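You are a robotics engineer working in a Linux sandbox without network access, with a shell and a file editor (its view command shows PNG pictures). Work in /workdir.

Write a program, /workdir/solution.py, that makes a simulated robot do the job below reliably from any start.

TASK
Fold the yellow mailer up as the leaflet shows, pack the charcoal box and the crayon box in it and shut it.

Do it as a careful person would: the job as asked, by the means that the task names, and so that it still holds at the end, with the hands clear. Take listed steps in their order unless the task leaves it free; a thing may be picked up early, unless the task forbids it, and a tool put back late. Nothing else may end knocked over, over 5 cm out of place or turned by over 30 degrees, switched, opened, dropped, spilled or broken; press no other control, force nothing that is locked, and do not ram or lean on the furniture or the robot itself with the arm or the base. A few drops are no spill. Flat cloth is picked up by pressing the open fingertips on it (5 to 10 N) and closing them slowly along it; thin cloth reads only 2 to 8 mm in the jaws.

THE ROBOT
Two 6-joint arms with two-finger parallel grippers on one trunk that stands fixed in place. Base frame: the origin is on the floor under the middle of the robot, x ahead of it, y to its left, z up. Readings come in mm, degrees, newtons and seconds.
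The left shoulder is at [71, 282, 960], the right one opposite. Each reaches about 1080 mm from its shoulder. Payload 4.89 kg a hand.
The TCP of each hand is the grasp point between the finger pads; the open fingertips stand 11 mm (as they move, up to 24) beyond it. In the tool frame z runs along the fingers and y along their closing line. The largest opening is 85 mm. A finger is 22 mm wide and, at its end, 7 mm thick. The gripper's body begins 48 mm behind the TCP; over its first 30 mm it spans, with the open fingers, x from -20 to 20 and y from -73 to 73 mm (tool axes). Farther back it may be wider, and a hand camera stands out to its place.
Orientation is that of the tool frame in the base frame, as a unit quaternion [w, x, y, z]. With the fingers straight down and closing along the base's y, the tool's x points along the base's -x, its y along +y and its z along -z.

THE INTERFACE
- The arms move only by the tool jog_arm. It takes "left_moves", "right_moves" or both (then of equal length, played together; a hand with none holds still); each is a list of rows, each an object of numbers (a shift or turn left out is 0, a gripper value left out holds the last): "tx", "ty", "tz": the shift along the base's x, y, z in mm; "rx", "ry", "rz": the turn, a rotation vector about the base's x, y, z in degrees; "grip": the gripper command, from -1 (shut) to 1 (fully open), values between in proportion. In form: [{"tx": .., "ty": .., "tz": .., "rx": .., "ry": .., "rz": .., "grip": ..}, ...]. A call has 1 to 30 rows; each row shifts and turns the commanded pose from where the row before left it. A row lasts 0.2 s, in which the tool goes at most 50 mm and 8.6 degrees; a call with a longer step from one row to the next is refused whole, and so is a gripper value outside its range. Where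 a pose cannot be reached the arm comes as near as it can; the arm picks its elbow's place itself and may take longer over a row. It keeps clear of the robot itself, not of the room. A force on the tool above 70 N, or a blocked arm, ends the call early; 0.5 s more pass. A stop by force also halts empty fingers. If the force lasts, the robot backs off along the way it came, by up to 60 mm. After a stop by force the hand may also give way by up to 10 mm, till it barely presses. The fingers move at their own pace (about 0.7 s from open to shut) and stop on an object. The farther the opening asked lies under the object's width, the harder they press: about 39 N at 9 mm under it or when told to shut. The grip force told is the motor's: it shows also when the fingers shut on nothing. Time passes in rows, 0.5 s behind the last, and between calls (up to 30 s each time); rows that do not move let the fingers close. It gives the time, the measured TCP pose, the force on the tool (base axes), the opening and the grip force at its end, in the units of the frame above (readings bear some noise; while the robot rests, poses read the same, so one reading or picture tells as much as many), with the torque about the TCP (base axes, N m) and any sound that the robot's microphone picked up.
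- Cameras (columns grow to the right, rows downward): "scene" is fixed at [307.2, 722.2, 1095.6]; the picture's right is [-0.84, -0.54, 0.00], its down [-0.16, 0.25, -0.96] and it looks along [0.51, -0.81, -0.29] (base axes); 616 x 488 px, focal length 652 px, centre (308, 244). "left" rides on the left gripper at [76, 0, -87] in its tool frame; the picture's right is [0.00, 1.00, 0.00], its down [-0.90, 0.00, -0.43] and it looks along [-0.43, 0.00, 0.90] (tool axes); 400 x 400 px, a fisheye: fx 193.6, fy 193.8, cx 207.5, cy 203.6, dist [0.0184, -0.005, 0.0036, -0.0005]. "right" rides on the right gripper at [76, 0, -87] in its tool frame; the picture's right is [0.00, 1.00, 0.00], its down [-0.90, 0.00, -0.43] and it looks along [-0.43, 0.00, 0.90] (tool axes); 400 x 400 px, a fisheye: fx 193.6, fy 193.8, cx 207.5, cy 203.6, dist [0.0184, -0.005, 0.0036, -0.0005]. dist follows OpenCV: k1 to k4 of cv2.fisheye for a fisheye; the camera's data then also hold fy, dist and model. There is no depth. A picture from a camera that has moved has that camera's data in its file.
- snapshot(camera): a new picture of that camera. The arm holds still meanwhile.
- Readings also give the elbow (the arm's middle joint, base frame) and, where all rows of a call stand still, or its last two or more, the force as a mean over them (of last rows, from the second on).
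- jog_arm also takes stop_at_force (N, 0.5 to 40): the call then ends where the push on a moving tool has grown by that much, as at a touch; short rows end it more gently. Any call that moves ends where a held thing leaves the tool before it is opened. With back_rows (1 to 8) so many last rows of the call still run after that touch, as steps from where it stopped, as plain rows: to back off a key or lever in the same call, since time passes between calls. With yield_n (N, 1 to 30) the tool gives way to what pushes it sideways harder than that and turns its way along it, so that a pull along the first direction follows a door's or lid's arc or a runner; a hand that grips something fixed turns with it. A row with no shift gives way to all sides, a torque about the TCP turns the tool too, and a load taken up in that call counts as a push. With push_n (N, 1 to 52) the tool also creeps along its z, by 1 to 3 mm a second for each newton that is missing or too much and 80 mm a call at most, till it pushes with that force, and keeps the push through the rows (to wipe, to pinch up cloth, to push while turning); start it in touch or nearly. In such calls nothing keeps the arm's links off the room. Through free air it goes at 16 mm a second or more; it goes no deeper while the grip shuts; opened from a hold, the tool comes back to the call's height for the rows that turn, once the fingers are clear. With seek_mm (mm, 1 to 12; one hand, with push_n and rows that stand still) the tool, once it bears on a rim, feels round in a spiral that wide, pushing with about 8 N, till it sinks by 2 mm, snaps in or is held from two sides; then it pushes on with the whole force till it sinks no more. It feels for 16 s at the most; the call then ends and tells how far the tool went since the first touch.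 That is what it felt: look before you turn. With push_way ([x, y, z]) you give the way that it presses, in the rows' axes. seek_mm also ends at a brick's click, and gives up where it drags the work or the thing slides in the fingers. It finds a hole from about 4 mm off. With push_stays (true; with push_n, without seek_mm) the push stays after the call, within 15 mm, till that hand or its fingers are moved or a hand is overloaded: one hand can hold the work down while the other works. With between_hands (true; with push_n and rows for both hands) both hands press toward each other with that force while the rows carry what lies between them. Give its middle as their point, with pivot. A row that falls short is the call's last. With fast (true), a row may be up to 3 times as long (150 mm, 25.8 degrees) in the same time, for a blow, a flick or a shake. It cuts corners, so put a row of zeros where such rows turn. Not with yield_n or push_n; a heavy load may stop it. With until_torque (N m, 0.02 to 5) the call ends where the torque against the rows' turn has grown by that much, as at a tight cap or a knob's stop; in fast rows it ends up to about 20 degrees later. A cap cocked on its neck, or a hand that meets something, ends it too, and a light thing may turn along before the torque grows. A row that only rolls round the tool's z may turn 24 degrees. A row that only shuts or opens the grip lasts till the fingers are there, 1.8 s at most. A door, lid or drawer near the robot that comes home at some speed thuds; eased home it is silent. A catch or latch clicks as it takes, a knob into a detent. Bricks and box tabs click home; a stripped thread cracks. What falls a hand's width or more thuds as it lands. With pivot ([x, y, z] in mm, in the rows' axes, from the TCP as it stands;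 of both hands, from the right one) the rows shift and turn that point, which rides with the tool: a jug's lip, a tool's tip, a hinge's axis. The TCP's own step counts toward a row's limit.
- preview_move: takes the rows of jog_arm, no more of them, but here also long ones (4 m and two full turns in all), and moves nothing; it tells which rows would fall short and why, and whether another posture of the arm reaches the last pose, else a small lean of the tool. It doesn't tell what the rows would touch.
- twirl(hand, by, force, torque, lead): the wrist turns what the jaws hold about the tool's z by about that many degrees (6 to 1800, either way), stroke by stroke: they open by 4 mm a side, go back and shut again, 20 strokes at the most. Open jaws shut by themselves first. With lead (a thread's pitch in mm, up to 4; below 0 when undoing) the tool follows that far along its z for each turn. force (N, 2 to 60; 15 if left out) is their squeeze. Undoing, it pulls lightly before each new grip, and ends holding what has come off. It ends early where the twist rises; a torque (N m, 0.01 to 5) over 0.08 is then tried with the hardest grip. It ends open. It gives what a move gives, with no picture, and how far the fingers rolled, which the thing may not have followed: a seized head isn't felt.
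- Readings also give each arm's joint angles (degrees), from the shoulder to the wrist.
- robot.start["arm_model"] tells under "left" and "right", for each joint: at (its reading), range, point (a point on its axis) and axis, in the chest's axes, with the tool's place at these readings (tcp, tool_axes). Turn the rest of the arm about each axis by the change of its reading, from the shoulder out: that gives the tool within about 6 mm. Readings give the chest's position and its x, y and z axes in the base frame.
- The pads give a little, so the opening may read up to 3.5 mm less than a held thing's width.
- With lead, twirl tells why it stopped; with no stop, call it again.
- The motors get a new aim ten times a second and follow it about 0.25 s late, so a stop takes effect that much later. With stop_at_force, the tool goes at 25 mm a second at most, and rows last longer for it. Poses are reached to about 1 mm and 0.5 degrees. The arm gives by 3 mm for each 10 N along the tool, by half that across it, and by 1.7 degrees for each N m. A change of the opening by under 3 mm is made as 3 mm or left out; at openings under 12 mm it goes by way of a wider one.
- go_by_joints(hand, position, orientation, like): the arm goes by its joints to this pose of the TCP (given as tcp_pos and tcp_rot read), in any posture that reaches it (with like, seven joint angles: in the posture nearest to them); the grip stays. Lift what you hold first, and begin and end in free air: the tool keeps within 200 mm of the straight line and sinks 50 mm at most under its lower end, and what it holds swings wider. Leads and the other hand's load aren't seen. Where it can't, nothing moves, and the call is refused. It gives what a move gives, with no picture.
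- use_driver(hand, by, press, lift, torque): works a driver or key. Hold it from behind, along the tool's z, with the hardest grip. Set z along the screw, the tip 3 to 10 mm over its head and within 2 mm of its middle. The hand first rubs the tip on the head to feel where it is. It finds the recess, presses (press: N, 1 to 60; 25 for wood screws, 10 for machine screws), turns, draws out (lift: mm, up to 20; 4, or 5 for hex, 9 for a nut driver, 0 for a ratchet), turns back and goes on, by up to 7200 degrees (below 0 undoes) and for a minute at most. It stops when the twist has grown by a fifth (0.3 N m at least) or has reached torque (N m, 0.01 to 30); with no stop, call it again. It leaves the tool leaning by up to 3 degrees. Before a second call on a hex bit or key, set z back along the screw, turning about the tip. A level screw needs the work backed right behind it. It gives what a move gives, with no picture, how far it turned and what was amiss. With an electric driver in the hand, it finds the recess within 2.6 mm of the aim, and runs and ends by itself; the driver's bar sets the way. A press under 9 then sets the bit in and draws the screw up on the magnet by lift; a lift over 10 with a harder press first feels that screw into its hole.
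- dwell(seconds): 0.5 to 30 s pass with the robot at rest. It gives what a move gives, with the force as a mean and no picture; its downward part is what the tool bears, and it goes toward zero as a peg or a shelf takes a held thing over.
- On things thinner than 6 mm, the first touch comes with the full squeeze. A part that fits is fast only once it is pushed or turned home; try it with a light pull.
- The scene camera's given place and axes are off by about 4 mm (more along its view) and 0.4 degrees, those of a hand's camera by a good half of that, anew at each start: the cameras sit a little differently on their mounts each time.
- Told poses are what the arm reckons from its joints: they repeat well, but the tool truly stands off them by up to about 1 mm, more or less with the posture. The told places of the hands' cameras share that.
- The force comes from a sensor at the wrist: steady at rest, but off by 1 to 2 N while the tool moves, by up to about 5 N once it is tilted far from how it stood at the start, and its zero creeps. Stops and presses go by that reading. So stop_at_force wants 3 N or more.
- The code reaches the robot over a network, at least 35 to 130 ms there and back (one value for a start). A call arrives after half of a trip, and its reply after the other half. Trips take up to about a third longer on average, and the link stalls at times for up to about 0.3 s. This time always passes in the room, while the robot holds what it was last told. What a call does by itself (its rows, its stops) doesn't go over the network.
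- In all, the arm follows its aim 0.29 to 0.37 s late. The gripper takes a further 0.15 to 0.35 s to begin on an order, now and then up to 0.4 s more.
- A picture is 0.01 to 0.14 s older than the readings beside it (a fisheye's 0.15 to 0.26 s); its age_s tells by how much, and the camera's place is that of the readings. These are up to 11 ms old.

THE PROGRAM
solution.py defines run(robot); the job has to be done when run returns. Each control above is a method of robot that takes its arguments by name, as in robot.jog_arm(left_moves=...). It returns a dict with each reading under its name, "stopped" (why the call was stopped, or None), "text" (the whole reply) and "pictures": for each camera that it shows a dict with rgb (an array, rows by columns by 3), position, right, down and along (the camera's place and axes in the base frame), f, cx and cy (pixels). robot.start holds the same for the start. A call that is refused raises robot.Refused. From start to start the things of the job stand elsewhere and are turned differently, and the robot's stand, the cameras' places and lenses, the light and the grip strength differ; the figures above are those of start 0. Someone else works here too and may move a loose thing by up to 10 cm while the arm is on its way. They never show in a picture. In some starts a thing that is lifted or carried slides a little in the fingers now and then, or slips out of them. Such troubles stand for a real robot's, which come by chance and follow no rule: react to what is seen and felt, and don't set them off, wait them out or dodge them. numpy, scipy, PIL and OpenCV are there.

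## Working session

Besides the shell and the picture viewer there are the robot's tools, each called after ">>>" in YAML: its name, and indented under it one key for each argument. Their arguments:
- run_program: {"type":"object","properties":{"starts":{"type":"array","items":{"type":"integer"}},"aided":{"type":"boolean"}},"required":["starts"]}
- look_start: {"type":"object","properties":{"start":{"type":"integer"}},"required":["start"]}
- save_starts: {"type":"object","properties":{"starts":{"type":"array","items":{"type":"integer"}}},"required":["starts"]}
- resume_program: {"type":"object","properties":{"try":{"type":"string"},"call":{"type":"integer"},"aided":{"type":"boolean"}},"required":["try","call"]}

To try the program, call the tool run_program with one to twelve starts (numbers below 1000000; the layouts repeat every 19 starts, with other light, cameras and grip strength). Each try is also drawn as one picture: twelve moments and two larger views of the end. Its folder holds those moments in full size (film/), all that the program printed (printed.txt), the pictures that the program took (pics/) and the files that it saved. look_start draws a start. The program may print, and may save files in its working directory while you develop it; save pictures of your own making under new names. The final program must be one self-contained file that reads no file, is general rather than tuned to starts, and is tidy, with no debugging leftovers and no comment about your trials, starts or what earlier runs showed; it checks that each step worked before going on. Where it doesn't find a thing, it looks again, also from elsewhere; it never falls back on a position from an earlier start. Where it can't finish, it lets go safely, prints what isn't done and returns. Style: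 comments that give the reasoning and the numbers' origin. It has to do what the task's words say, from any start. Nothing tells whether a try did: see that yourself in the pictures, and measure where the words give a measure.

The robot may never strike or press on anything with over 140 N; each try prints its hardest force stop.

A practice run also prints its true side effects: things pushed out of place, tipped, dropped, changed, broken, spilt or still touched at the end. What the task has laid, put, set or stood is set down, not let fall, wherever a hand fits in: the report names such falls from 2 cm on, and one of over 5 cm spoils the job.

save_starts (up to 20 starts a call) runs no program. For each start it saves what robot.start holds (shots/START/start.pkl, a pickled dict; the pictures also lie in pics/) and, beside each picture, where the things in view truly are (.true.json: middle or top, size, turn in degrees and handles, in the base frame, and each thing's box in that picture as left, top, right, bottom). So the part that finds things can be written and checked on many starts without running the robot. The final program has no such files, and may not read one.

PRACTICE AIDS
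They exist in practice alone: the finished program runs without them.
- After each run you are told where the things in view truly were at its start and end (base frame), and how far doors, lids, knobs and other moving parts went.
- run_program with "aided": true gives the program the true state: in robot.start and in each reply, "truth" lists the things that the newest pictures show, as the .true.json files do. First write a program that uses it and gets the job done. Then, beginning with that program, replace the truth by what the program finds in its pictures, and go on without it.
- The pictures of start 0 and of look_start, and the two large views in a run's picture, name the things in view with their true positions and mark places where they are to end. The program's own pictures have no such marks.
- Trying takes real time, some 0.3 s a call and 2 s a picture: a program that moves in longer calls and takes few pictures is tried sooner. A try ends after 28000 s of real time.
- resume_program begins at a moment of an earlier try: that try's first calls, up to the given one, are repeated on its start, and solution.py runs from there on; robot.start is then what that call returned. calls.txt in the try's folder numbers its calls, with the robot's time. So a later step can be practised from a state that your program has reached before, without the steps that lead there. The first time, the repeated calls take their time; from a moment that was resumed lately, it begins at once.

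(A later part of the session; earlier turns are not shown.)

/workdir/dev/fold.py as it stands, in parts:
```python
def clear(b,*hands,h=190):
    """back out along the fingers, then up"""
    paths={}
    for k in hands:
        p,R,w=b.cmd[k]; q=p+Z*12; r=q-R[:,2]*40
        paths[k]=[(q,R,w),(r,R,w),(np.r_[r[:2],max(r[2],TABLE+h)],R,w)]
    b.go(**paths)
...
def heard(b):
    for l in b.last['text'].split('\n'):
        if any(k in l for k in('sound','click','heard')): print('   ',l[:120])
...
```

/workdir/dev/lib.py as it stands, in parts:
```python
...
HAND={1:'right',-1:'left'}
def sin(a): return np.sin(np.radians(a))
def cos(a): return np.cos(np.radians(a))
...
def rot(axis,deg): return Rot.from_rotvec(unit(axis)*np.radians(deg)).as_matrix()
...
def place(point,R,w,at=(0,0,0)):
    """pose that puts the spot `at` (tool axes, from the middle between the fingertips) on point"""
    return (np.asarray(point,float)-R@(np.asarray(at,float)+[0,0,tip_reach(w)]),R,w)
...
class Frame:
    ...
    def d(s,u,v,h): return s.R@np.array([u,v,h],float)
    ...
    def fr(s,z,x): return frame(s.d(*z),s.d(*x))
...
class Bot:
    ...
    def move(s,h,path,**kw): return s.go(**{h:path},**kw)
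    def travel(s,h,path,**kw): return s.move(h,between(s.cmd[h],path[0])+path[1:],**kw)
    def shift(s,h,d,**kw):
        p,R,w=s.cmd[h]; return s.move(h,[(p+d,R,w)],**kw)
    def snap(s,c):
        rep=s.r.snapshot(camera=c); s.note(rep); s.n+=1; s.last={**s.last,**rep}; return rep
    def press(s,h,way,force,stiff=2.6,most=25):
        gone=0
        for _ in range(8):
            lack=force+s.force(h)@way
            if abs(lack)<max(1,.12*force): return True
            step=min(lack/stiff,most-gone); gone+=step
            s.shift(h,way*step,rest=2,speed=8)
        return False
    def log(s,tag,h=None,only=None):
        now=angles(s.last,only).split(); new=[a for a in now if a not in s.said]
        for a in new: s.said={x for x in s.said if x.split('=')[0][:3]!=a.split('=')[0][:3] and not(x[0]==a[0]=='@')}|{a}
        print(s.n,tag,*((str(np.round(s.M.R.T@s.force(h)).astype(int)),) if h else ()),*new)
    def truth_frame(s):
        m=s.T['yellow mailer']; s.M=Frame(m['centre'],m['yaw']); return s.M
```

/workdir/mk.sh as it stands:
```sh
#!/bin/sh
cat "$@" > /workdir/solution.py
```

```bash
cd /workdir && cat dev/lib.py dev/setup.py
```

```text
import numpy as np, cv2, pickle
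from scipy.spatial.transform import Rotation as Rot
np.set_printoptions(precision=1, suppress=True, linewidth=200)
Z=np.array([0,0,1.]); TABLE=740.
HAND={1:'right',-1:'left'}
def sin(a): return np.sin(np.radians(a))
def cos(a): return np.cos(np.radians(a))
def unit(v):
    v=np.asarray(v,float); return v/np.linalg.norm(v)
def quat2R(q): return Rot.from_quat([q[1],q[2],q[3],q[0]]).as_matrix()
def rot(axis,deg): return Rot.from_rotvec(unit(axis)*np.radians(deg)).as_matrix()
def frame(z,x):
    z=unit(z); x=np.asarray(x,float); x=unit(x-z*(x@z)); return np.stack([x,np.cross(z,x),z],1)
def tip_reach(w): return np.sqrt(57**2-(w/2-5)**2)-32.4
def place(point,R,w,at=(0,0,0)):
    """pose that puts the spot `at` (tool axes, from the middle between the fingertips) on point"""
    return (np.asarray(point,float)-R@(np.asarray(at,float)+[0,0,tip_reach(w)]),R,w)
DOWN=frame(-Z,(-1,0,0))
def lean_and_roll(R):
    ax=np.cross(-Z,R[:,2]); n=np.linalg.norm(ax)
    lean=ax/max(n,1e-9)*np.arctan2(n,-R[2,2])
    roll=(Rot.from_rotvec(-lean).as_matrix()@R@DOWN.T)
    return np.r_[lean,np.arctan2(roll[1,0],roll[0,0])]
def between(a,c):
    """poses from a to c that never roll the camera through the far side, where the last joint ends"""
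    ka,kc=lean_and_roll(a[1]),lean_and_roll(c[1]); n=int(np.degrees(np.linalg.norm(kc-ka))/7.5)+1; out=[]
    for f in np.arange(1,n+1)/n:
        k=ka+(kc-ka)*f
        out.append((a[0]+(c[0]-a[0])*f,Rot.from_rotvec(k[:3]).as_matrix()@rot(Z,np.degrees(k[3]))@DOWN,c[2] if f>.999 else a[2]+(c[2]-a[2])*f))
    return out
class Frame:
    def __init__(s,c,yaw):
        s.c=np.array([c[0],c[1],TABLE]); s.yaw=yaw; s.R=rot(Z,yaw); s.U,s.V=s.R[:,0],s.R[:,1]
    def p(s,u,v,h): return s.c+s.R@np.array([u,v,h],float)
    def d(s,u,v,h): return s.R@np.array([u,v,h],float)
    def loc(s,P): return s.R.T@(np.asarray(P,float)-s.c)
    def fr(s,z,x): return frame(s.d(*z),s.d(*x))
SHORT={'front wall':'F','back wall':'B','lid':'lid','tuck flap':'tuck'}
for sd,k in(('left','L'),('right','R')):
    for n,a in(('front ear','fe'),('back ear','be'),('outer wall','o'),('wall top','t'),('inner wall','i'),('lid wing','w')): SHORT[sd+' '+n]=k+a
def angles(rep,only=None):
    o=[]
    for t in rep.get('truth') or []:
        n=t['name'].replace('yellow mailer ','')
        if n in SHORT and (only is None or SHORT[n] in only.split()): o.append(f"{SHORT[n]}={round(t['now'])}")
        if n=='yellow mailer': o.append("@%d,%d,%d"%(*t['centre'][:2],t['yaw'])+(f",t{t['tilt']}" if t['tilt'] else ''))
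    return ' '.join(sorted(o))
class Bot:
    def __init__(s,robot):
        s.r=robot; s.last=robot.start; s.cmd={}; s.T={}; s.n=0; s.carrying=False; s.said=set()
        s.sync(); s.note(robot.start)
    def sync(s,hands=('left','right')):
        for h in hands: s.cmd[h]=(s.pos(h),quat2R(s.last[h+'_tcp_rot']),s.cmd[h][2] if h in s.cmd else min(85,s.last[h+'_width']))
    def note(s,rep):
        for t in rep.get('truth') or []: s.T[t['name'].replace('yellow mailer ','')]=dict(t,t=rep.get('t'))
    def pos(s,h): return np.array(s.last[h+'_tcp_pos'],float)
    def force(s,h): return np.array(s.last[h+'_ft_force'],float)
    def go(s,speed=40,turn=8,rest=0,opts={},**paths):
        cur={h:s.cmd[h] for h in paths}; steps=[]
        for i in range(len(next(iter(paths.values())))):
            k=1
            for h in paths:
                p,R,w=paths[h][i]
                k=max(k,np.linalg.norm(p-cur[h][0])/speed,np.degrees(Rot.from_matrix(R@cur[h][1].T).magnitude())/turn,abs(w-cur[h][2])/20)
            k=int(np.ceil(k))
            for f in np.arange(1,k+1)/k:
                steps.append({h:(cur[h][0]+(paths[h][i][0]-cur[h][0])*f,Rot.from_rotvec(Rot.from_matrix(paths[h][i][1]@cur[h][1].T).as_rotvec()*f).as_matrix()@cur[h][1],cur[h][2]+(paths[h][i][2]-cur[h][2])*f) for h in paths})
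            cur={h:paths[h][i] for h in paths}
        steps+=[cur]*rest
        while steps:
            part,steps=steps[:30],steps[30:]; out={h:[] for h in paths}
            for st in part:
                for h in paths:
                    (p,R,w),(p0,R0,w0)=st[h],s.cmd[h]
                    row=dict(zip(('tx','ty','tz','rx','ry','rz'),map(float,np.round((*(p-p0),*np.degrees(Rot.from_matrix(R@R0.T).as_rotvec())),4))))
                    if abs(w-w0)>1e-6: row['grip']=float(np.clip(w/42.5-1,-1,1))
                    out[h].append(row); s.cmd[h]=st[h]
            s.last=s.r.jog_arm(**{h+'_moves':out[h] for h in out},**opts); s.note(s.last); s.n+=1
            if s.last['stopped']:
                print('STOP',s.n,s.last['stopped'][:150]); s.sync(list(paths))
                if 'left the' in s.last['stopped'] and not s.carrying:
                    k=int(np.argmin([sum(np.linalg.norm(st[h][0]-s.cmd[h][0]) for h in paths) for st in part]))
                    todo=(part[k+1:]+steps) or [cur]
                    return s.go(speed=48,turn=8.4,opts=opts,**{h:[st[h] for st in todo] for h in paths})
                return False
        for h in paths:
            e=np.linalg.norm(s.pos(h)-cur[h][0]); a=np.degrees(Rot.from_matrix(quat2R(s.last[h+'_tcp_rot'])@cur[h][1].T).magnitude())
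            f=np.linalg.norm(s.force(h))
            if e>2.5+f*.5 or a>4:
                print('SHORT',s.n,h,'%.0f mm %.0f deg'%(e,a),[l[:100] for l in s.last['text'].split('\n') if ': [' not in l and 'width' not in l and 'finger_f' not in l][1:]); assert e<30
                if f<3: s.sync([h])
        return True
    def move(s,h,path,**kw): return s.go(**{h:path},**kw)
    def travel(s,h,path,**kw): return s.move(h,between(s.cmd[h],path[0])+path[1:],**kw)
    def shift(s,h,d,**kw):
        p,R,w=s.cmd[h]; return s.move(h,[(p+d,R,w)],**kw)
    def snap(s,c):
        rep=s.r.snapshot(camera=c); s.note(rep); s.n+=1; s.last={**s.last,**rep}; return rep
    def press(s,h,way,force,stiff=2.6,most=25):
        gone=0
        for _ in range(8):
            lack=force+s.force(h)@way
            if abs(lack)<max(1,.12*force): return True
            step=min(lack/stiff,most-gone); gone+=step
            s.shift(h,way*step,rest=2,speed=8)
        return False
    def log(s,tag,h=None,only=None):
        now=angles(s.last,only).split(); new=[a for a in now if a not in s.said]
        for a in new: s.said={x for x in s.said if x.split('=')[0][:3]!=a.split('=')[0][:3] and not(x[0]==a[0]=='@')}|{a}
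        print(s.n,tag,*((str(np.round(s.M.R.T@s.force(h)).astype(int)),) if h else ()),*new)
    def truth_frame(s):
        m=s.T['yellow mailer']; s.M=Frame(m['centre'],m['yaw']); return s.M
HALF=[(0,-114),(87.5,-114),(87.5,-111),(111,-110),(135.5,-95),(135.5,-54.5),(151.8,-54.5),(158.5,-51),(215,-48),(215,48),(158.5,51),(151.8,54.5),(135.5,54.5),(135.5,95),(111,110),(79.8,115),(100,124),(115,141),(128.5,160),(128.5,193),(79.8,211),(73,219.7),(73,258),(58,273),(0,273)]
OUTLINE=np.array(HALF+[(-u,v) for u,v in HALF[-2:0:-1]],np.float32)
def wrap(a,period=360): return (a+period/2)%period-period/2
def upright(yaw): return rot(Z,yaw)@DOWN
def park(b,h,name,width):
    t=b.T[name]; c=np.array([*t['centre'][:2],TABLE]); yaw=wrap(t['yaw'],180); s=1 if h=='left' else -1
    R=upright(yaw)
    b.travel(h,[place(c+Z*120,R,85),place(c+Z*20,R,width+25),place(c+Z*5,R,width+25)])
    b.move(h,[place(c+Z*5,R,width+6),place(c+Z*5,R,width-3)],rest=4); print('grip',b.last[h+'_width'],b.last[h+'_finger_force'])
    d=np.array([700,s*390,TABLE])
    b.move(h,[place(c+Z*13,R,width-3),place(d+Z*13,DOWN,width-3)],speed=25)
    b.move(h,[place(d+Z*5,DOWN,width-3)],speed=5,rest=1)
    b.move(h,[place(d+Z*5,DOWN,width+20)],rest=3)
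    b.move(h,[place(d+Z*170,DOWN,width+20)])
def stroke(b,A,B):
    """drag the blank from frame A to frame B"""
    pts=np.array([(u,v,3) for u in range(-200,201,10) for v in range(-100,261,10) if cv2.pointPolygonTest(OUTLINE,(u,v),True)>=24],float)
    mid=Frame((A.c+B.c)/2,A.yaw+wrap(B.yaw-A.yaw)/2)
    P=np.stack([F.c+pts@F.R.T for F in(A,mid,B)])
    ok=(P[...,0].min(0)>600)&(P[...,0].max(0)<830); pts,P=pts[ok],P[:,ok]
    gap=(P[:,:,None,1]-P[:,None,:,1]).min(0)
    score=np.minimum(gap,260)-.15*np.abs(P[1,:,None,0]-P[1,None,:,0])-.1*np.abs(P[1,:,None,1]+P[1,None,:,1]-2*mid.p(0,45,0)[1])
    i,j=np.unravel_index(score.argmax(),score.shape); spot={'left':pts[i],'right':pts[j]}
    print('stroke',pts[i],pts[j],gap[i,j].round())
    def pose(h,f,up):
        c=A.p(0,45,0)*(1-f)+B.p(0,45,0)*f; d=wrap(B.yaw-A.yaw); F=Frame(c,A.yaw+d*f)
        return place(F.p(*(spot[h]-[0,45,0]))+Z*up,upright(d*(f-.5)),0)
    b.go(**{h:[pose(h,0,90),pose(h,0,6)] for h in spot})
    b.go(**{h:[pose(h,0,-4)] for h in spot},speed=5,rest=2); print('F',b.force('left'),b.force('right'))
    b.go(**{h:[pose(h,f,-4) for f in np.linspace(0,1,11)[1:]] for h in spot},speed=12,rest=1); print('F',b.force('left'),b.force('right'),angles(b.last))
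    b.go(**{h:[pose(h,1,5),pose(h,1,90)] for h in spot})
def square_up(b,goal):
    for _ in range(6):
        b.snap('left'); A=b.truth_frame(); d=wrap(goal.yaw-A.yaw)
        if abs(d)<3 and np.linalg.norm(goal.c-A.c)<10: return
        n=int(abs(d)/60)+1; yaw=A.yaw+d/n
        if n==1: B=goal
        else:
            F=Frame((0,0),yaw); far=(OUTLINE@F.R[:2,:2].T)[:,0].max()
            B=Frame((905-far,-F.p(0,45,0)[1]),yaw)
        print('to',B.c,B.yaw); stroke(b,A,B)
def setup(b):
    for c in('left','right'): b.snap(c)
    park(b,'left','charcoal box',40); park(b,'right','crayon box',48)
    square_up(b,Frame((640,0),-90))
```

```bash
cd /workdir && cat dev/fold.py dev/pack.py dev/m.py
```

```text
def clear(b,*hands,h=190):
    """back out along the fingers, then up"""
    paths={}
    for k in hands:
        p,R,w=b.cmd[k]; q=p+Z*12; r=q-R[:,2]*40
        paths[k]=[(q,R,w),(r,R,w),(np.r_[r[:2],max(r[2],TABLE+h)],R,w)]
    b.go(**paths)
def hold(b,s,u,v,tilt,slim=True,force=30,back=0):
    M=b.M; h=HAND[s]
    z=(-s*sin(tilt)*cos(back),sin(back),-cos(tilt)*cos(back))
    R=M.fr(z,(-s,0,0) if slim else (0,-1,0))
    at=(-10,0,0) if slim else (0,-6*np.sign(R[2,1]),0)
    b.travel(h,[place(M.p(u,v,130),R,0,at),place(M.p(u,v,8),R,0,at)])
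    b.move(h,[place(M.p(u,v,-3),R,0,at)],speed=6,rest=2)
    b.press(h,-Z,force)
def pad_pose(point,out,side,tilt,w=85):
    """pad A's tip edge on point; A is the finger on the `out` side, the hand leans outward by tilt"""
    R=frame(-out*sin(tilt)-Z*cos(tilt),side)
    return place(point,R,w,(0,np.sign(R[:,1]@out)*w/2,0))
def lift_edge(b,h,hinge,out,length,side,push=8,upto=45):
    P=lambda r,hh,tilt=6:pad_pose(hinge+out*r+Z*hh,out,side,tilt)
    b.travel(h,[P(length+7,130),P(length+7,8)])
    b.move(h,[P(length+7,-.3)],rest=2,speed=4)
    b.shift(h,-out*9,speed=4,rest=2)
    b.press(h,-out,push+1,stiff=2.4,most=8); b.log('edge',h,'')
    p=b.cmd[h][0]-P(0,0)[0]; r=p@out; h0=p[2]; print('   r,h0',r.round(1),h0.round(1))
    b.move(h,[P(r*cos(a),h0+1+r*sin(a)) for a in np.arange(3,upto+1,3)],speed=5)
    b.log('lifted',h)
    b.move(h,[P(r*cos(upto)+12,r*sin(upto)+8),P(length+14,r*sin(upto),20),P(length+12,6,45)])
    b.log('let go')
def back_wall(b):
    M=b.M
    hold(b,-1,-10,176,35)
    hinge=M.p(79.8,176,0)
    lift_edge(b,'right',hinge,M.U,48.7,-M.V,push=7)
    W=lambda r,a,w,tilt=40:pad_pose(hinge+M.U*(r*cos(a)+1.5*sin(a))+Z*(1.5+r*sin(a)-1.5*cos(a)),M.U,-M.V,tilt,w)
    n=-M.U*sin(50)+Z*cos(50); piv=W(18,50,0)[0]+W(18,50,0)[1][:,2]*24
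    def S(pose):
        Q=rot(n,15); return (piv+Q@(pose[0]-piv),Q@pose[1],pose[2])
    b.move('right',[W(40,9,85,45),W(38,20,70),W(34,35,55),W(28,50,40),S(W(18,50,40)),S(W(18,50,20)),S(W(18,50,3))],speed=8,rest=2)
    p,R,w=b.cmd['right']; b.move('right',[(p,R,0)],rest=2); b.log('pinched %.1f'%b.last['right_width'],'right')
    clear(b,'left',h=100)
    Rh=M.fr((0,sin(48),-cos(48)),(0,-1,0))
    b.travel('left',[place(M.p(0,-40,100),Rh,85,(10,0,0)),place(M.p(0,-40,8),Rh,85,(10,0,0))])
    b.move('left',[place(M.p(0,-40,-3),Rh,85,(10,0,0))],speed=6,rest=2); b.press('left',-Z,32); b.log('hold','left')
    axis=M.p(0,54,1.5)
    b.move('right',[(axis+rot(M.U,a)@(p-axis),rot(M.U,a)@R,0) for a in range(4,89,4)],speed=10); b.log('raised','right')
    b.snap('scene')
    p,R,w=b.cmd['right']; b.move('right',[(p,R,25)],rest=2); b.move('right',[(p-R[:,2]*50,R,25),(p+M.U*130,R,0)]); b.log('let go')
    R=M.fr((-.78,-.45,-.43),(0,-.8,.6))
    def T(a,u=55,t=50,off=12):
        return place(M.p(u,54+t*cos(a)+off*sin(a),1.5+t*sin(a)-off*cos(a)),R,0)
    b.travel('right',[place(M.p(200,130,90),R,0),place(M.p(170,130,19),R,0),place(M.p(55,130,19),R,0)]); b.log('under','right')
    b.snap('scene')
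    b.move('right',[T(a) for a in (35,45,60,75,90)],speed=10); b.log('90','right')
    b.move('right',[T(a) for a in(100,110,120,130,138)],speed=8,rest=2); b.log('138','right')
    for a in(146,153,160): b.move('right',[T(a)],speed=8,rest=2); b.log(a,'right')
    b.snap('scene')
    b.r.dwell(seconds=10); b.n+=1
    b.move('right',[T(a) for a in(140,120,100,80,60)]+[T(50,170)],speed=15); b.log('free','right')
    clear(b,'left','right')
    b.snap('scene'); b.log('end')
def front_wall(b):
    M=b.M
    hold(b,-1,-25,25,30,slim=False,back=14)
    hinge=M.p(40,-54,0)
    lift_edge(b,'right',hinge,-M.V,60,M.U,push=9,upto=39)
    T=lambda a,r=47,w=85:pad_pose(hinge-M.V*(r*cos(a)+1.5*sin(a))+Z*(1.5+r*sin(a)-1.5*cos(a)),-M.V,M.U,45,w)
    b.move('right',[T(7,52)]+[T(a) for a in np.arange(20,91,10)]+[T(a,w=w) for a,w in((100,70),(110,55),(120,40),(130,40),(140,40))],speed=8,rest=2); b.log('140','right')
    for a in(148,156): b.move('right',[T(a,w=40)],speed=8,rest=2); b.log(a,'right')
    b.snap('scene'); b.r.dwell(seconds=10); b.n+=1
    b.move('right',[T(a,w=w) for a,w in((140,40),(120,40),(100,70),(80,85),(60,85),(40,85))],speed=12); b.log('free')
    clear(b,'right')
    b.snap('scene'); b.log('end')
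def ear(b,s,e,phi=84,top=160,wait=4):
    M=b.M; h=HAND[s]
    def E(a,r=34,off=0,back=0):
        t=M.d(0,e*cos(phi),sin(phi)); n=M.d(0,-e*sin(phi),cos(phi))
        d=s*M.U*cos(a)+n*sin(a); m=s*M.U*sin(a)-n*cos(a)
        psi=np.interp(a,(0,90,150),(-5,0,18 if e>0 else 5))
        R=M.fr((-s*sin(45)*cos(psi),e*sin(45)*sin(psi),-cos(45)),(0,-1,0))
        p=M.p(s*87.5,e*54,1.5)+t*11+d*r+m*(1.5+off+11*abs(m@R[:,0])+6.5*abs(m@R[:,1]))
        p[2]=TABLE+13
        return place(p-R[:,2]*back,R,0)
    b.travel(h,[E(-10,40,6,150),E(-10,40,6,40),E(-10,40,6)]); b.log('behind',h)
    for seg in((0,15,30,45,60,75,90),(105,120,135),(148,top)):
        b.move(h,[E(a) for a in seg],speed=9,rest=2); b.log(seg[-1],h)
    b.snap('scene'); b.r.dwell(seconds=wait); b.n+=1
    b.move(h,[E(a) for a in(140,120,100,80,65)]+[E(65,back=130)],speed=20); b.log('free',h)
def hold_in(b,s,force=25):
    M=b.M; h=HAND[s]; R=M.fr((-s*sin(15),sin(4),-1),(s,0,0)); P=lambda up:place(M.p(s*28,-2,3)+Z*up,R,0,(10,0,0))
    b.travel(h,[place(M.p(s*60,-25,220),R,0),P(70),P(4)]); b.log('in',h)
    b.move(h,[P(-4)],speed=5,rest=2); b.press(h,-Z,force); b.log('hold',h)
def side(b,s):
    M=b.M; h=HAND[s]; out=s*M.U; hinge=M.p(s*158.5,0,0)
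    def A(u,hh,lean,w):
        return pad_pose(M.p(s*u,0,hh),out,-M.V,lean,w)
    b.travel(h,[A(224,130,6,85),A(224,8,6,85)]); b.move(h,[A(224,-.3,6,85)],speed=4,rest=2)
    b.shift(h,-out*11,speed=4,rest=2); b.press(h,-out,9,stiff=2.4,most=8); b.log('edge',h)
    r=(b.cmd[h][0]-A(158.5,0,6,85)[0])@out; print('r',r)
    for seg in(range(3,22,3),range(24,43,3)):
        b.move(h,[A(158.5+r*cos(a),.7+r*sin(a),6,85) for a in seg],speed=5); b.log('lift',h)
    b.move(h,[A(215,45,6,85),A(226,30,25,85),A(226,5,45,85)]); b.log('let go')
    def Q(c1,g,r):
        e=lambda a:np.array([cos(a),sin(a)])
        return np.array([90.8,1.5])+61*e(c1)+6.7*e(c1+g/2)+r*e(c1+g)+1.5*e(c1+g-90)
    b.move(h,[A(205,5,45,85)],speed=8)
    for c in((15,25),(30,35),(45,50),(55,65)):
        b.move(h,[A(*Q(*c,38),45,85)],speed=8); b.log(c,h)
    b.move(h,[A(*Q(*c,38),45,85) for c in((40,45),(20,25))]+[A(230,25,45,85),A(230,25,45,0)],speed=15,rest=2); b.log('rest')
    b.snap('scene')
def roll(b,s):
    M=b.M; h=HAND[s]; out=s*M.U
    e=lambda a:np.array([cos(a),sin(a)])
    Q=lambda c1,g,r,off=1.5:np.array([90.8,1.5])+61*e(c1)+6.7*e(c1+g/2)+r*e(c1+g)+off*e(c1+g-90)
    def B(q,lean,w):
        R=M.fr((-s*sin(lean),sin(5),-cos(lean)),(0,-1,0))
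        return place(M.p(s*q[0],0,q[1]),R,w,(0,-np.sign(R[:,1]@out)*w/2,0))
    b.move(h,[B(Q(*k),45,0) for k in((30,30,30,8),(50,40,30,7),(70,50,30,5))],speed=8)
    path=[]
    for c1,g,r,lean in((76,60,36,45),(84,80,40,38),(87,100,40,30),(88,120,42,22),(89,135,46,14),(89,150,51,6),(89,156,52,0)):
        q=Q(c1,g,r)
        # pad A's tip on the outer wall's face
        n=e(c1-90); w=(1.5-(q-[90.8,1.5])@n)/(e(-lean)@n) if g>60 else 20
        path.append(B(q,lean,w))
    b.move(h,path,speed=6,turn=4,rest=2); R=path[-1][1]
    print(q,w); b.snap(h); b.snap('scene'); b.log('seen',h)
    for w,hh in((25,16),(21,17.5),(17,19),(13,20.5),(10,22),(7,23),(4,20),(4,17),(4,14),(4,11)):
        b.move(h,[place(M.p(s*(92.3-max(w,9.6)/2),0,hh),R,w)],rest=3); b.log((w,hh,b.last[h+'_width'],b.last[h+'_finger_force']),h); heard(b)
        if b.last.get('heard'): print(repr(b.last['heard'])); break
def let_go(b,s):
    M=b.M; h=HAND[s]; R=b.cmd[h][1]
    b.move(h,[place(M.p(s*87.5,0,22),R,5)]); b.move(h,[place(M.p(s*87.5,0,24),R,30)],rest=4); b.log('open',h)
    b.move(h,[place(M.p(s*87.5,0,90),R,30),place(M.p(s*170,-30,190),R,30)])
def heard(b):
    for l in b.last['text'].split('\n'):
        if any(k in l for k in('sound','click','heard')): print('   ',l[:120])
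def nudge(b,s,e,angs=(92,),wait=3):
    M=b.M; h=HAND[s]
    R=M.fr((-s*.78,-e*.45,-.43),(0,-.8,.6)) if e>0 else M.fr((-s*.5,.45,-.74),(0,-1,0))
    def T(a,u=62,t=48):
        m=M.d(0,e*sin(a),-cos(a))
        return place(M.p(s*u,e*(54+t*cos(a)),1.5+t*sin(a))+m*(1.5+11*abs(m@R[:,0])+6.5*abs(m@R[:,1])),R,0)
    p=T(55)
    b.travel(h,[(p[0]-R[:,2]*90+Z*60,R,0),(p[0]-R[:,2]*90,R,0),p])
    for a in angs:
        b.move(h,[T(a)],speed=6,rest=5*wait); b.log(('nudge',a),h)
        b.move(h,[T(60)],speed=8,rest=3); b.log('back')
    b.move(h,[(p[0]-R[:,2]*90,R,0),(p[0]-R[:,2]*90+Z*60,R,0)])
def seat(b,s):
    M=b.M; h=HAND[s]; R=M.fr((0,sin(5),-1),(0,-1,0)); P=lambda hh:place(M.p(s*86.5,0,hh),R,0)
    b.travel(h,[P(110),P(70)])
    for hh in np.arange(64,45,-3):
        b.move(h,[P(hh)],speed=3,rest=2); b.log(('seat',int(hh)),h); heard(b)
        if b.last.get('heard') or b.force(h)[2]>42: break
    b.move(h,[P(70)],speed=5); b.move(h,[P(110),place(M.p(s*170,-30,190),R,0)]); b.log('seated')
def pick(b,h,name,width,along=0):
    t=b.T[name]; yaw=wrap(t['yaw'],180); R=upright(yaw); c=np.array([*t['centre'][:2],TABLE])+R[:,0]*along
    b.travel(h,[place(c+Z*160,R,width+25),place(c+Z*20,R,width+25),place(c+Z*5,R,width+25)]); f=b.force(h)
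    b.move(h,[place(c+Z*5,R,width+6),place(c+Z*5,R,width-4)],rest=4); b.carrying=True
    b.move(h,[place(c+Z*100,R,width-4)],speed=20,rest=4); print('grip',b.last[h+'_width'],b.last[h+'_finger_force'],b.force(h)-f)
def put(b,h,R,v,floor,width,front):
    M=b.M; P=lambda v,hh,w=width-4:place(M.p(0,v,hh),R,w)
    b.travel(h,[P(front,100),P(v,78)],speed=25); b.log('over',h)
    b.move(h,[P(v,floor+12)],speed=12); b.move(h,[P(v,floor+4.5)],speed=3,rest=2); b.log('down',h); b.carrying=False
    b.snap('scene')
    b.move(h,[P(v,floor+5,width+8)],rest=4); b.move(h,[P(v,72,width+8),P(front,100,width+8)],speed=15); b.log('up',h)
def pack(b):
    M=b.M
    b.snap('right'); pick(b,'right','crayon box',48,10); put(b,'right',M.fr((0,0,-1),(0,-1,0)),-5,3,48,-25)
    b.move('right',[place(M.p(220,-40,200),DOWN,85)])
    b.snap('left'); pick(b,'left','charcoal box',40); put(b,'left',M.fr((0,0,-1),(-1,0,0)),-14,20,40,-35)
    b.snap('left'); b.snap('right'); b.log('packed')
    for n in('crayon box','charcoal box'): print(n,M.loc(b.T[n]['centre']),b.T[n]['yaw'],b.T[n]['tilt'])
def pinch_lid(b,s,lv=56):
    M=b.M; h=HAND[s]; R=M.fr((0,0,-1),(s,0,0)); P=lambda hh,w:place(M.p(s*20,lv,hh),R,w)
    b.shift(h,Z*(TABLE+260-b.cmd[h][0][2]))
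    b.travel(h,[P(240,60),P(150,60)]); b.move(h,[P(150,20),P(150,0)],speed=5,rest=4); b.log(('lid pinched',b.last[h+'_width']),h)
def wing(b,s,lv=56,top=163):
    M=b.M; h=HAND[s]
    def E(a,r=35,off=0,back=0):
        d=M.d(s*cos(a),-sin(a),0); m=M.d(s*sin(a),cos(a),0)
        psi=np.interp(a,(0,90,150),(-5,0,18))
        R=M.fr((-s*sin(45)*cos(psi),sin(45)*sin(psi),-cos(45)),(0,-1,0))
        p=M.p(s*79.8,lv,117)+d*r+m*(1.5+off+11*abs(m@R[:,0])+6.5*abs(m@R[:,1]))
        return place(p-R[:,2]*back,R,0)
    b.travel(h,[E(-10,40,6,110),E(-10,40,6,40),E(-10,40,6)]); b.log('behind',h)
    for seg in((0,15,30,45,60,75,90),(105,120,135),(148,top)):
        b.move(h,[E(a) for a in seg],speed=9,rest=2); b.log(seg[-1],h)
    b.snap('scene'); b.r.dwell(seconds=4); b.n+=1
    b.move(h,[E(a) for a in(140,120,100,80,65)]+[E(65,back=110)],speed=20); b.log('free',h)
def unpinch(b,s):
    M=b.M; h=HAND[s]; p,R,w=b.cmd[h]
    b.move(h,[(p,R,40)],rest=3); b.move(h,[(p+Z*95,R,40),(p+Z*95+M.d(s*170,0,0),R,40)]); b.log('unpinched')
def run(robot):
    b=Bot(robot); b.n=249; b.M=Frame((644.3,-2),-85); M=b.M
    b.cmd['left']=b.cmd['left'][:2]+(0,); b.cmd['right']=b.cmd['right'][:2]+(30,)
    b.snap('right'); seat(b,1); clear(b,'left'); b.shift('left',M.d(-200,-20,0))
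    pack(b); b.move('left',[place(M.p(-220,-40,200),DOWN,85)]); M=b.truth_frame()
    pinch_lid(b,1); wing(b,-1); unpinch(b,1); pinch_lid(b,-1); wing(b,1)
    b.snap('right'); b.snap('scene'); b.log('end')
```

```bash
cd /workdir && ls runs/024_start0 runs/024_start0/pics runs/024_start0/film; tail -30 runs/024_start0/calls.txt | cut -c1-200; cat dev/last.sh dev/mont.py dev/cam.py
```

```text
runs/024_start0:
calls.txt
film
film.png
pics
printed.txt
solution.py

runs/024_start0/film:
00_455s.png
01_479s.png
02_507s.png
03_534s.png
04_562s.png
05_566s.png
06_566s.png
07_591s.png
08_617s.png
09_649s.png
10_657s.png
11_657s.png

runs/024_start0/pics:
307_right.json
307_right.png
314_right.json
314_right.png
322_scene.json
322_scene.png
326_left.json
326_left.png
333_scene.json
333_scene.png
336_left.json
336_left.png
337_right.json
337_right.png
346_scene.json
346_scene.png
358_scene.json
358_scene.png
361_right.json
361_right.png
362_scene.json
362_scene.png
275 591.3 s snapshot
276 593.1 s jog_arm
277 595.3 s jog_arm
278 595.4 s snapshot
279 595.5 s snapshot
280 598.5 s jog_arm
281 599.7 s jog_arm
282 603.6 s jog_arm
283 606.2 s jog_arm
284 609.2 s jog_arm
285 613.2 s jog_arm
286 615.0 s jog_arm
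287 616.7 s jog_arm
288 616.8 s snapshot
289 621.4 s dwell
290 624.4 s jog_arm
291 626.8 s jog_arm
292 629.1 s jog_arm
293 630.3 s jog_arm
294 634.5 s jog_arm
295 637.1 s jog_arm
296 641.2 s jog_arm
297 645.2 s jog_arm
298 647.0 s jog_arm
299 648.8 s jog_arm
300 648.9 s snapshot
301 653.5 s dwell
302 656.5 s jog_arm
303 656.6 s snapshot
304 656.7 s snapshot
#!/bin/sh
# montage of the last run's own pictures: last.sh camera cols scale [sed range]
d=$(ls -d /workdir/runs/*/ | tail -1)
python3 /workdir/dev/mont.py /workdir/v/m.png ${2:-3} ${3:-0.8} $(ls $d/pics/*${1:-scene}.png | grep -v /000_ | sed -n "${4:-1,\$}p")
import sys
from PIL import Image, ImageDraw
def mont(files,out,cols=3,scale=1.0):
    ims=[Image.open(f).convert('RGB') for f in files]
    ims=[i.resize((int(i.width*scale),int(i.height*scale)),Image.LANCZOS) for i in ims]
    w=max(i.width for i in ims);h=max(i.height for i in ims)
    W=Image.new('RGB',(w*min(cols,len(ims)),h*((len(ims)+cols-1)//cols)))
    for j,(im,f) in enumerate(zip(ims,files)):
        ImageDraw.Draw(im).text((2,2),f.split('/')[-1],fill=(0,255,0))
        W.paste(im,((j%cols)*w,(j//cols)*h))
    W.save(out)
if __name__=='__main__': mont(sys.argv[4:],sys.argv[1],int(sys.argv[2]),float(sys.argv[3]))
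import json, numpy as np, cv2
from PIL import Image
def load(p):
    d=json.load(open(p.replace('.png','.json'))); d['rgb']=np.array(Image.open(p).convert('RGB')); return d
def project(pic,P):
    P=np.asarray(P,float)-np.asarray(pic['position'])
    x,y,z=(P@np.asarray(pic[k],float) for k in('right','down','along'))
    if 'dist' in pic:
        r=np.hypot(x,y)+1e-9; t=np.arctan2(r,z); k=pic['dist']
        td=t*(1+k[0]*t**2+k[1]*t**4+k[2]*t**6+k[3]*t**8)
        return np.stack([pic['cx']+pic['f']*td*x/r,pic['cy']+pic['fy']*td*y/r],-1)
    return np.stack([pic['cx']+pic['f']*x/z,pic['cy']+pic['f']*y/z],-1)
def rectify(pic,c,yaw,u0,u1,v0,v1,s=3,z=743):
    a=np.radians(yaw);U=np.array([np.cos(a),np.sin(a),0]);V=np.array([-np.sin(a),np.cos(a),0])
    uu,vv=np.meshgrid(np.arange(u0,u1,1/s),np.arange(v1,v0,-1/s))
    P=np.array([c[0],c[1],z])+uu[...,None]*U+vv[...,None]*V
    q=project(pic,P).astype(np.float32)
    im=cv2.remap(pic['rgb'],q[...,0],q[...,1],cv2.INTER_CUBIC)
    return im
def grid(im,u0,u1,v0,v1,s,step=20):
    o=im.copy()
    for u in range(int(np.ceil(u0/step))*step,u1,step):
        x=int(round((u-u0)*s)); cv2.line(o,(x,0),(x,o.shape[0]),(0,0,255),1); cv2.putText(im,str(u),(x+2,12),0,.4,(255,255,255)); cv2.putText(o,str(u),(x+2,12),0,.4,(255,255,255))
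    for v in range(int(np.ceil(v0/step))*step,v1,step):
        y=int(round((v1-v)*s)); cv2.line(o,(0,y),(o.shape[1],y),(0,0,255),1); cv2.putText(im,str(v),(2,y-2),0,.4,(255,255,255));cv2.putText(o,str(v),(2,y-2),0,.4,(255,255,255))
    return cv2.addWeighted(im,.7,o,.3,0)
```

View /workdir/runs/024_start0/film.png

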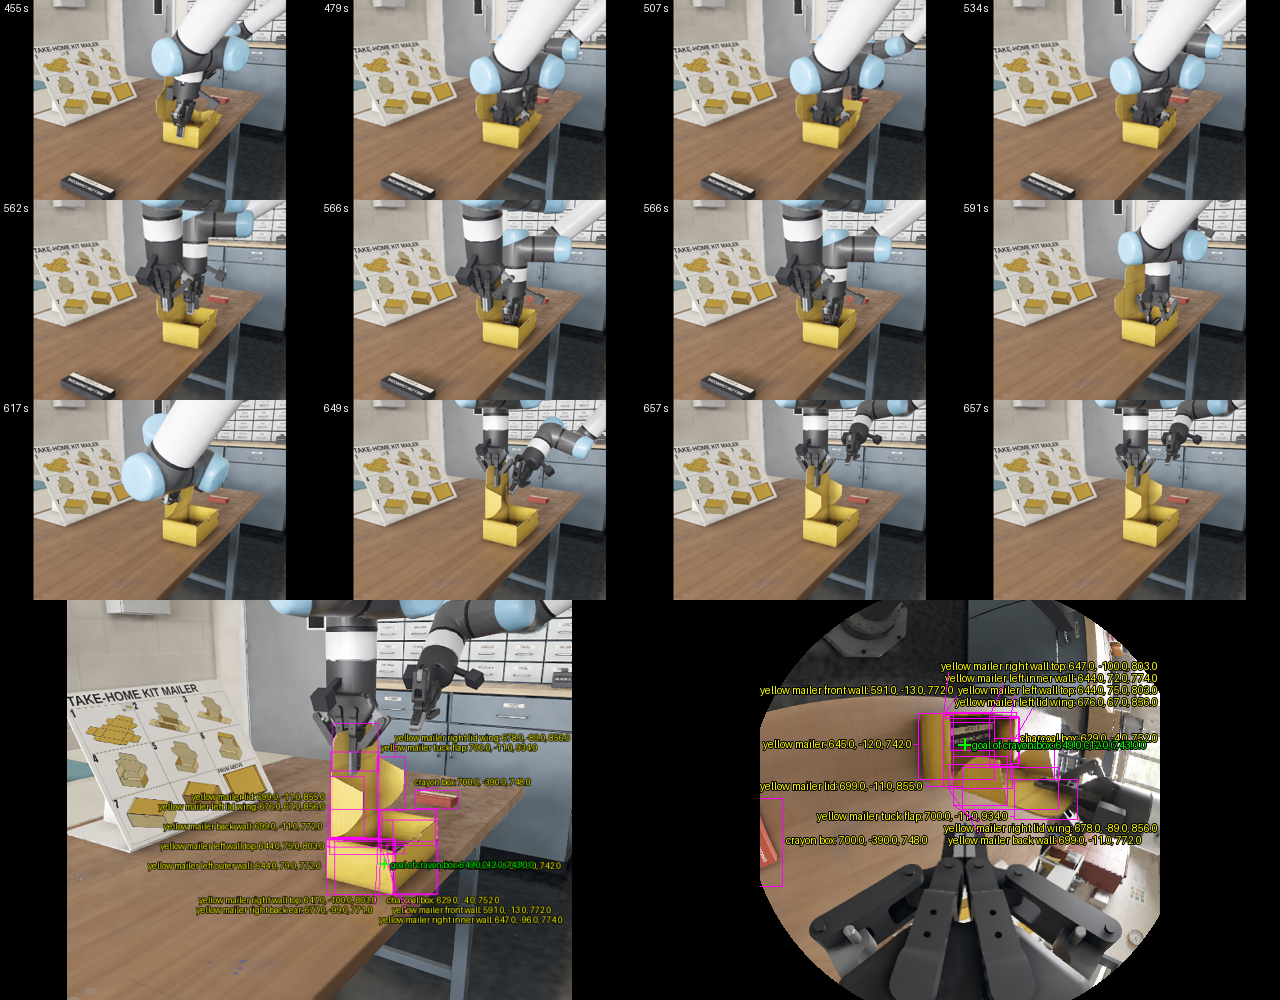

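```bash
cd /workdir && cat > dev/lid.py <<'EOF'
def hold_ridge(b,s,force=22,w=64):
    M=b.M; h=HAND[s]; R=M.fr((-s*sin(23),0,-cos(23)),(s,0,0)); P=lambda hh,u=84.5:place(M.p(s*u,-4,hh),R,w,(-11,0,0))
    b.travel(h,[P(160,150),P(90,100),P(72)]); b.move(h,[P(62)],speed=4,rest=2); b.press(h,-Z,force); b.log('ridge',h)
def arc(a): return np.array([-sin(a),cos(a)])
LID=np.array([55,62.5])
def prebend(b,s,top=100,u=12):
    M=b.M; h=HAND[s]; R0=M.fr((0,0,-1),(s,0,0))
    def P(lam,tau,r,w):
        q=LID+104.7*arc(lam)+r*arc(lam+tau)
        return place(M.p(s*u,*q),rot(M.U,lam+tau)@R0,w)
    p,R,w=b.cmd[h]; b.move(h,[(p,R,16)],rest=2); b.move(h,[P(0,0,18,16)],speed=12); b.move(h,[P(0,0,18,0)],rest=4); b.log(('flap pinched',b.last[h+'_width']),h)
    for seg in(range(8,49,8),range(56,top+1,4)):
        b.move(h,[P(-t/12,t,18,0) for t in seg],speed=10,turn=5,rest=2); b.log(seg[-1],h)
    b.snap('scene')
    b.move(h,[P(-t/12*(t-55)/45,t,18,0) for t in range(top,54,-9)],speed=10,turn=5,rest=1); b.log('back',h)
    b.move(h,[P(0,55,18,20)],rest=3); b.move(h,[P(0,55,75,20)],speed=15); b.log('free',h)
def shut(b,s,u=12):
    M=b.M; h=HAND[s]; R0=M.fr((0,0,-1),(s,0,0))
    def B(lam,r,lean,w,off=1.5):
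        q=LID+r*arc(lam)+off*arc(lam-90); R=rot(M.U,lean)@R0
        return place(M.p(s*u,*q),R,w,(0,np.sign(R[:,1]@M.V)*w/2,0))
    def S(lam,tau,rb,ra):
        qb=LID+(104.7-rb)*arc(lam)+1.5*arc(lam-90); qa=LID+104.7*arc(lam)+ra*arc(lam+tau)+1.5*arc(lam+tau-90); d=qb-qa
        return B(lam,104.7-rb,np.degrees(np.arctan2(d[1],d[0])),np.hypot(*d))
    b.move(h,[B(0,190,0,85,10)],speed=30); b.move(h,[B(0,92,-10,85,10)],speed=20); b.log('behind',h)
    b.move(h,[B(l,r,-12,85) for l,r in((0,90),(10,88),(20,84),(30,80))],speed=8,rest=2); b.log(30,h)
    b.move(h,[B(l,r,-12,85) for l,r in((40,77),(48,75))],speed=8,rest=2); b.log(48,h); b.snap('scene')
    b.move(h,[S(48,t,30,ra) for t,ra in((50,44),(65,40),(80,36),(95,32),(105,30),(112,29))],speed=6,turn=4,rest=3); b.log('bent',h); b.snap('scene')
    b.move(h,[S(l,112,30,29) for l in(54,60,66)],speed=5,rest=2); b.log('in',h); b.snap('scene')
    w=b.cmd[h][2]
    b.move(h,[B(66,74.7,15,w),B(67,74.7,0,w)],speed=6,turn=4,rest=2); b.log('A off',h)
    for l in(75,83,88,91,94,97):
        b.move(h,[B(l,80,-8,30)],speed=5,rest=2); b.log(l,h); heard(b)
    b.snap('scene')
    b.move(h,[B(80,80,-8,30)],speed=5,rest=2); b.log('off',h); b.shift(h,Z*120); b.log('up',h)
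EOF
cat > dev/m.py <<'EOF'
def run(robot):
    b=Bot(robot); b.n=304; M=b.truth_frame() if 'yellow mailer' in b.T else None
    b.r.dwell(seconds=.5)
EOF
python3 - <<'EOF'
import re
s=open('/workdir/dev/m.py').read()
open('/workdir/dev/m.py','w').write('''def run(robot):
    b=Bot(robot); b.n=304; b.snap('right'); M=b.truth_frame(); print(M.c,M.yaw)
    b.cmd['left']=b.cmd['left'][:2]+(0,); b.cmd['right']=b.cmd['right'][:2]+(0,)
    hold_ridge(b,1); prebend(b,-1); shut(b,-1); clear(b,'right')
    b.r.dwell(seconds=10); b.snap('right'); b.snap('scene'); b.log('end')
''')
EOF
./mk.sh dev/lib.py dev/setup.py dev/fold.py dev/pack.py dev/lid.py dev/m.py; tail -25 runs/024_start0/printed.txt
```

```text
grip 43.6 0.1 [ 0.2  0.4 -0.5]
261 over [ 0 -1  0] @644,-2,-85 tuck=0
263 down [ 1 -1  0]
266 up [ 0 -1  0]
grip 39.2 10.7 [-0.2  0.5 -1.5]
272 over [ 0  0 -1] @649,-12,-90 Lw=0
274 down [0 0 0]
277 up [0 1 0] @644,-12,-89 lid=0
279 packed
crayon box [391.4  21.7   8. ] 0.0 0
charcoal box [  0.6 -16.4  11. ] -85.0 0
283 ('lid pinched', 2.9) [ 0 -1  0] @646,-12,-89 tuck=1
284 behind [ 0 -1  0] @646,-13,-89 B=90
285 90 [-2  0 -1] @645,-13,-88 Lw=86
286 135 [-3 -1 -1] @646,-13,-89 Lw=129
287 163 [-2 -1 -1] Lw=159
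290 free [ 0 -1 -1] @646,-12,-89 Lw=92
292 unpinched
295 ('lid pinched', 2.9) [0 0 0] @645,-12,-89 tuck=0
296 behind [ 0 -1  0]
297 90 [ 1  0 -1] @644,-11,-90 Rw=86
298 135 [ 2 -2 -1] @645,-11,-89 Rw=131
299 163 [ 1 -3 -1] @646,-12,-89 Rw=163
302 free [-1 -1  0] @645,-12,-89 Rw=95
304 end
```

>>> resume_program:
  try: "024_start0"
  call: 302
  aided: true

```text
start 0: the program ran to its end; ended at 734 s after 40 calls; force stops 0; side effects: none; picture: runs/025_start0/film.png
truly, at the start (base frame, mm): yellow mailer middle [758.0, -20.0, 741.0], turned 27.0 degrees; charcoal box middle [812.0, 296.0, 748.0], turned -58.0 degrees; yellow mailer inside top [756.0, -17.0, 743.0], turned 27.0 degrees; crayon box middle [900.0, -337.0, 748.0], turned -11.0 degrees; yellow mailer tuck flap middle [647.0, 200.0, 741.0], turned to -0.0 degrees (shut 90.0, open 0.0); yellow mailer right lid wing middle [773.0, 175.0, 741.0], turned to 0.0 degrees (shut 90.0, open 0.0); yellow mailer left inner wall middle [589.0, -105.0, 741.0], turned to 0.0 degrees (shut 90.0, open 0.0); yellow mailer lid middle [682.0, 129.0, 741.0], turned to -0.0 degrees (shut 90.0, open 0.0); yellow mailer left wall top middle [619.0, -90.0, 741.0], turned to -0.0 degrees (shut 90.0, open 0.0); yellow mailer left front ear middle [696.0, -145.0, 741.0], turned to -0.0 degrees (shut 90.0, open 0.0); yellow mailer left outer wall middle [649.0, -75.0, 741.0], turned to -0.0 degrees (shut 90.0, open 0.0); yellow mailer left lid wing middle [591.0, 84.0, 741.0], turned to 0.0 degrees (shut 90.0, open 0.0); yellow mailer right back ear middle [820.0, 104.0, 741.0], turned to 0.0 degrees (shut 90.0, open 0.0); yellow mailer back wall middle [720.0, 55.0, 741.0], turned to -0.0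 degrees (shut 90.0, open 0.0); yellow mailer left back ear middle [621.0, 4.0, 741.0], turned to 0.0 degrees (shut 90.0, open 0.0); yellow mailer front wall middle [795.0, -96.0, 741.0], turned to 0.0 degrees (shut 90.0, open 0.0)
truly, at the end (base frame, mm): yellow mailer middle [644.0, -7.0, 741.0], turned -89.0 degrees; charcoal box middle [626.0, -3.0, 768.0], turned -84.0 degrees; yellow mailer tuck flap middle [586.0, -8.0, 859.0], turned to 47.8 degrees (shut 90.0, open 0.0); yellow mailer right lid wing middle [643.0, -85.0, 816.0], turned to 93.9 degrees (shut 90.0, open 0.0); yellow mailer lid middle [654.0, -7.0, 834.0], turned to 52.5 degrees (shut 90.0, open 0.0); yellow mailer right wall top middle [646.0, -95.0, 803.0], turned to 80.7 degrees (shut 90.0, open 0.0); yellow mailer left lid wing middle [639.0, 71.0, 816.0], turned to 93.9 degrees (shut 90.0, open 0.0); yellow mailer right inner wall middle [646.0, -91.0, 774.0], turned to 98.5 degrees (shut 90.0, open 0.0); yellow mailer right outer wall middle [646.0, -98.0, 772.0], turned to 89.6 degrees (shut 90.0, open 0.0); yellow mailer left wall top middle [642.0, 81.0, 803.0], turned to 80.4 degrees (shut 90.0, open 0.0); yellow mailer front wall middle [590.0, -8.0, 772.0], turned to 90.8 degrees (shut 90.0, open 0.0); yellow mailer left inner wall middle [642.0, 77.0, 774.0], turned to 98.8 degrees (shut 90.0, open 0.0); yellow mailer left outer wall middle [642.0, 84.0, 772.0], turned to 89.6 degrees (shut 90.0, open 0.0); yellow mailer back wall middle [697.0, -6.0, 772.0], turned to 91.1 degrees (shut 90.0, open 0.0)
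truly, parts that move: yellow mailer tuck flap turns from 90 (shut) to 0 (open) degrees: -0 at the start, -0.1 to 104.5 on the way, 47.8 at the end; yellow mailer right lid wing turns from 90 (shut) to 0 (open) degrees: 0 at the start, 0 to 94 on the way, 93.9 at the end; yellow mailer left inner wall turns from 90 (shut) to 0 (open) degrees: 0 at the start, 0 to 98.8 on the way, 98.8 at the end; yellow mailer lid turns from 90 (shut) to 0 (open) degrees: -0 at the start, -4.5 to 86.9 on the way, 52.5 at the end; yellow mailer left wall top turns from 90 (shut) to 0 (open) degrees: -0 at the start, -0 to 80.4 on the way, 80.4 at the end; yellow mailer left front ear turns from 90 (shut) to 0 (open) degrees: -0 at the start, -0 to -0 on the way, -0 at the end; yellow mailer left outer wall turns from 90 (shut) to 0 (open) degrees: -0 at the start, -0 to 89.6 on the way, 89.6 at the end; yellow mailer left lid wing turns from 90 (shut) to 0 (open) degrees: 0 at the start, -0.4 to 161.3 on the way, 93.9 at the end
[645.  -8. 740.] -89.0
309 ridge [ 0 -3 23] @645,-8,-89 B=90 F=89 Li=99 Lo=90 Lt=80 Lw=94 Ri=99 Ro=90 Rt=81 Rw=94 lid=0 tuck=0
312 ('flap pinched', 2.9) [ 0  0 -1]
313 48 [ 0 -1  1] B=88 lid=-2 tuck=47
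314 100 [ 0 -1  0] B=87 F=90 lid=-4 tuck=98
316 back [2 2 3] B=89 Rbe=90 lid=0 tuck=56
318 free [0 1 0] B=90 tuck=51
320 behind [0 0 0]
321 30 [0 2 2] B=91 lid=26
322 48 [0 1 3] lid=44
STOP 324 stopped in row 12 (left hand): the held thing left the tool; the commanded pose is now the measured one
325 bent [-1 -1  4] @650,-8,-90 B=90 Ri=98 lid=48 tuck=103
327 in [-2  4 16] B=91 lid=58 tuck=104
STOP 329 stopped in row 4 (left hand): the held thing left the tool; the commanded pose is now the measured one
330 A off [ 0 -1  2] @652,-7,-89 F=89 lid=66 tuck=63
331 75 [0 1 2] @648,-7,-88 lid=73 tuck=60
332 83 [2 0 2] lid=81
333 88 [0 0 5] F=90 lid=85 tuck=53
334 91 [ 0  1 10] lid=86 tuck=46
335 94 [ 1  4 14] F=91 tuck=43
336 97 [-1  7 18] @647,-7,-88 lid=87 tuck=38
STOP 338 stopped in row 4 (left hand): the held thing left the tool; the commanded pose is now the measured one
339 off [0 1 0] @644,-7,-89 lid=78 tuck=47
340 up [ 0  0 -1] lid=52 tuck=48
SHORT 341 right 11 mm 1 deg []
343 end
```

```bash
cd /workdir && python3 - <<'EOF'
from PIL import Image
import glob
fs=sorted(glob.glob('runs/025_start0/pics/*scene.png'))
fs=[f for f in fs if '/000' not in f]
print(fs)
W=Image.new('RGB',(1500,1000))
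for i,f in enumerate(fs[:6]):
    W.paste(Image.open(f).crop((260,150,510,400)).resize((500,500),Image.LANCZOS),((i%3)*500,(i//3)*500))
W.save('v/m.png')
EOF
```

```text
['runs/025_start0/pics/376_scene.png', 'runs/025_start0/pics/384_scene.png', 'runs/025_start0/pics/387_scene.png', 'runs/025_start0/pics/389_scene.png', 'runs/025_start0/pics/398_scene.png', 'runs/025_start0/pics/405_scene.png']
```

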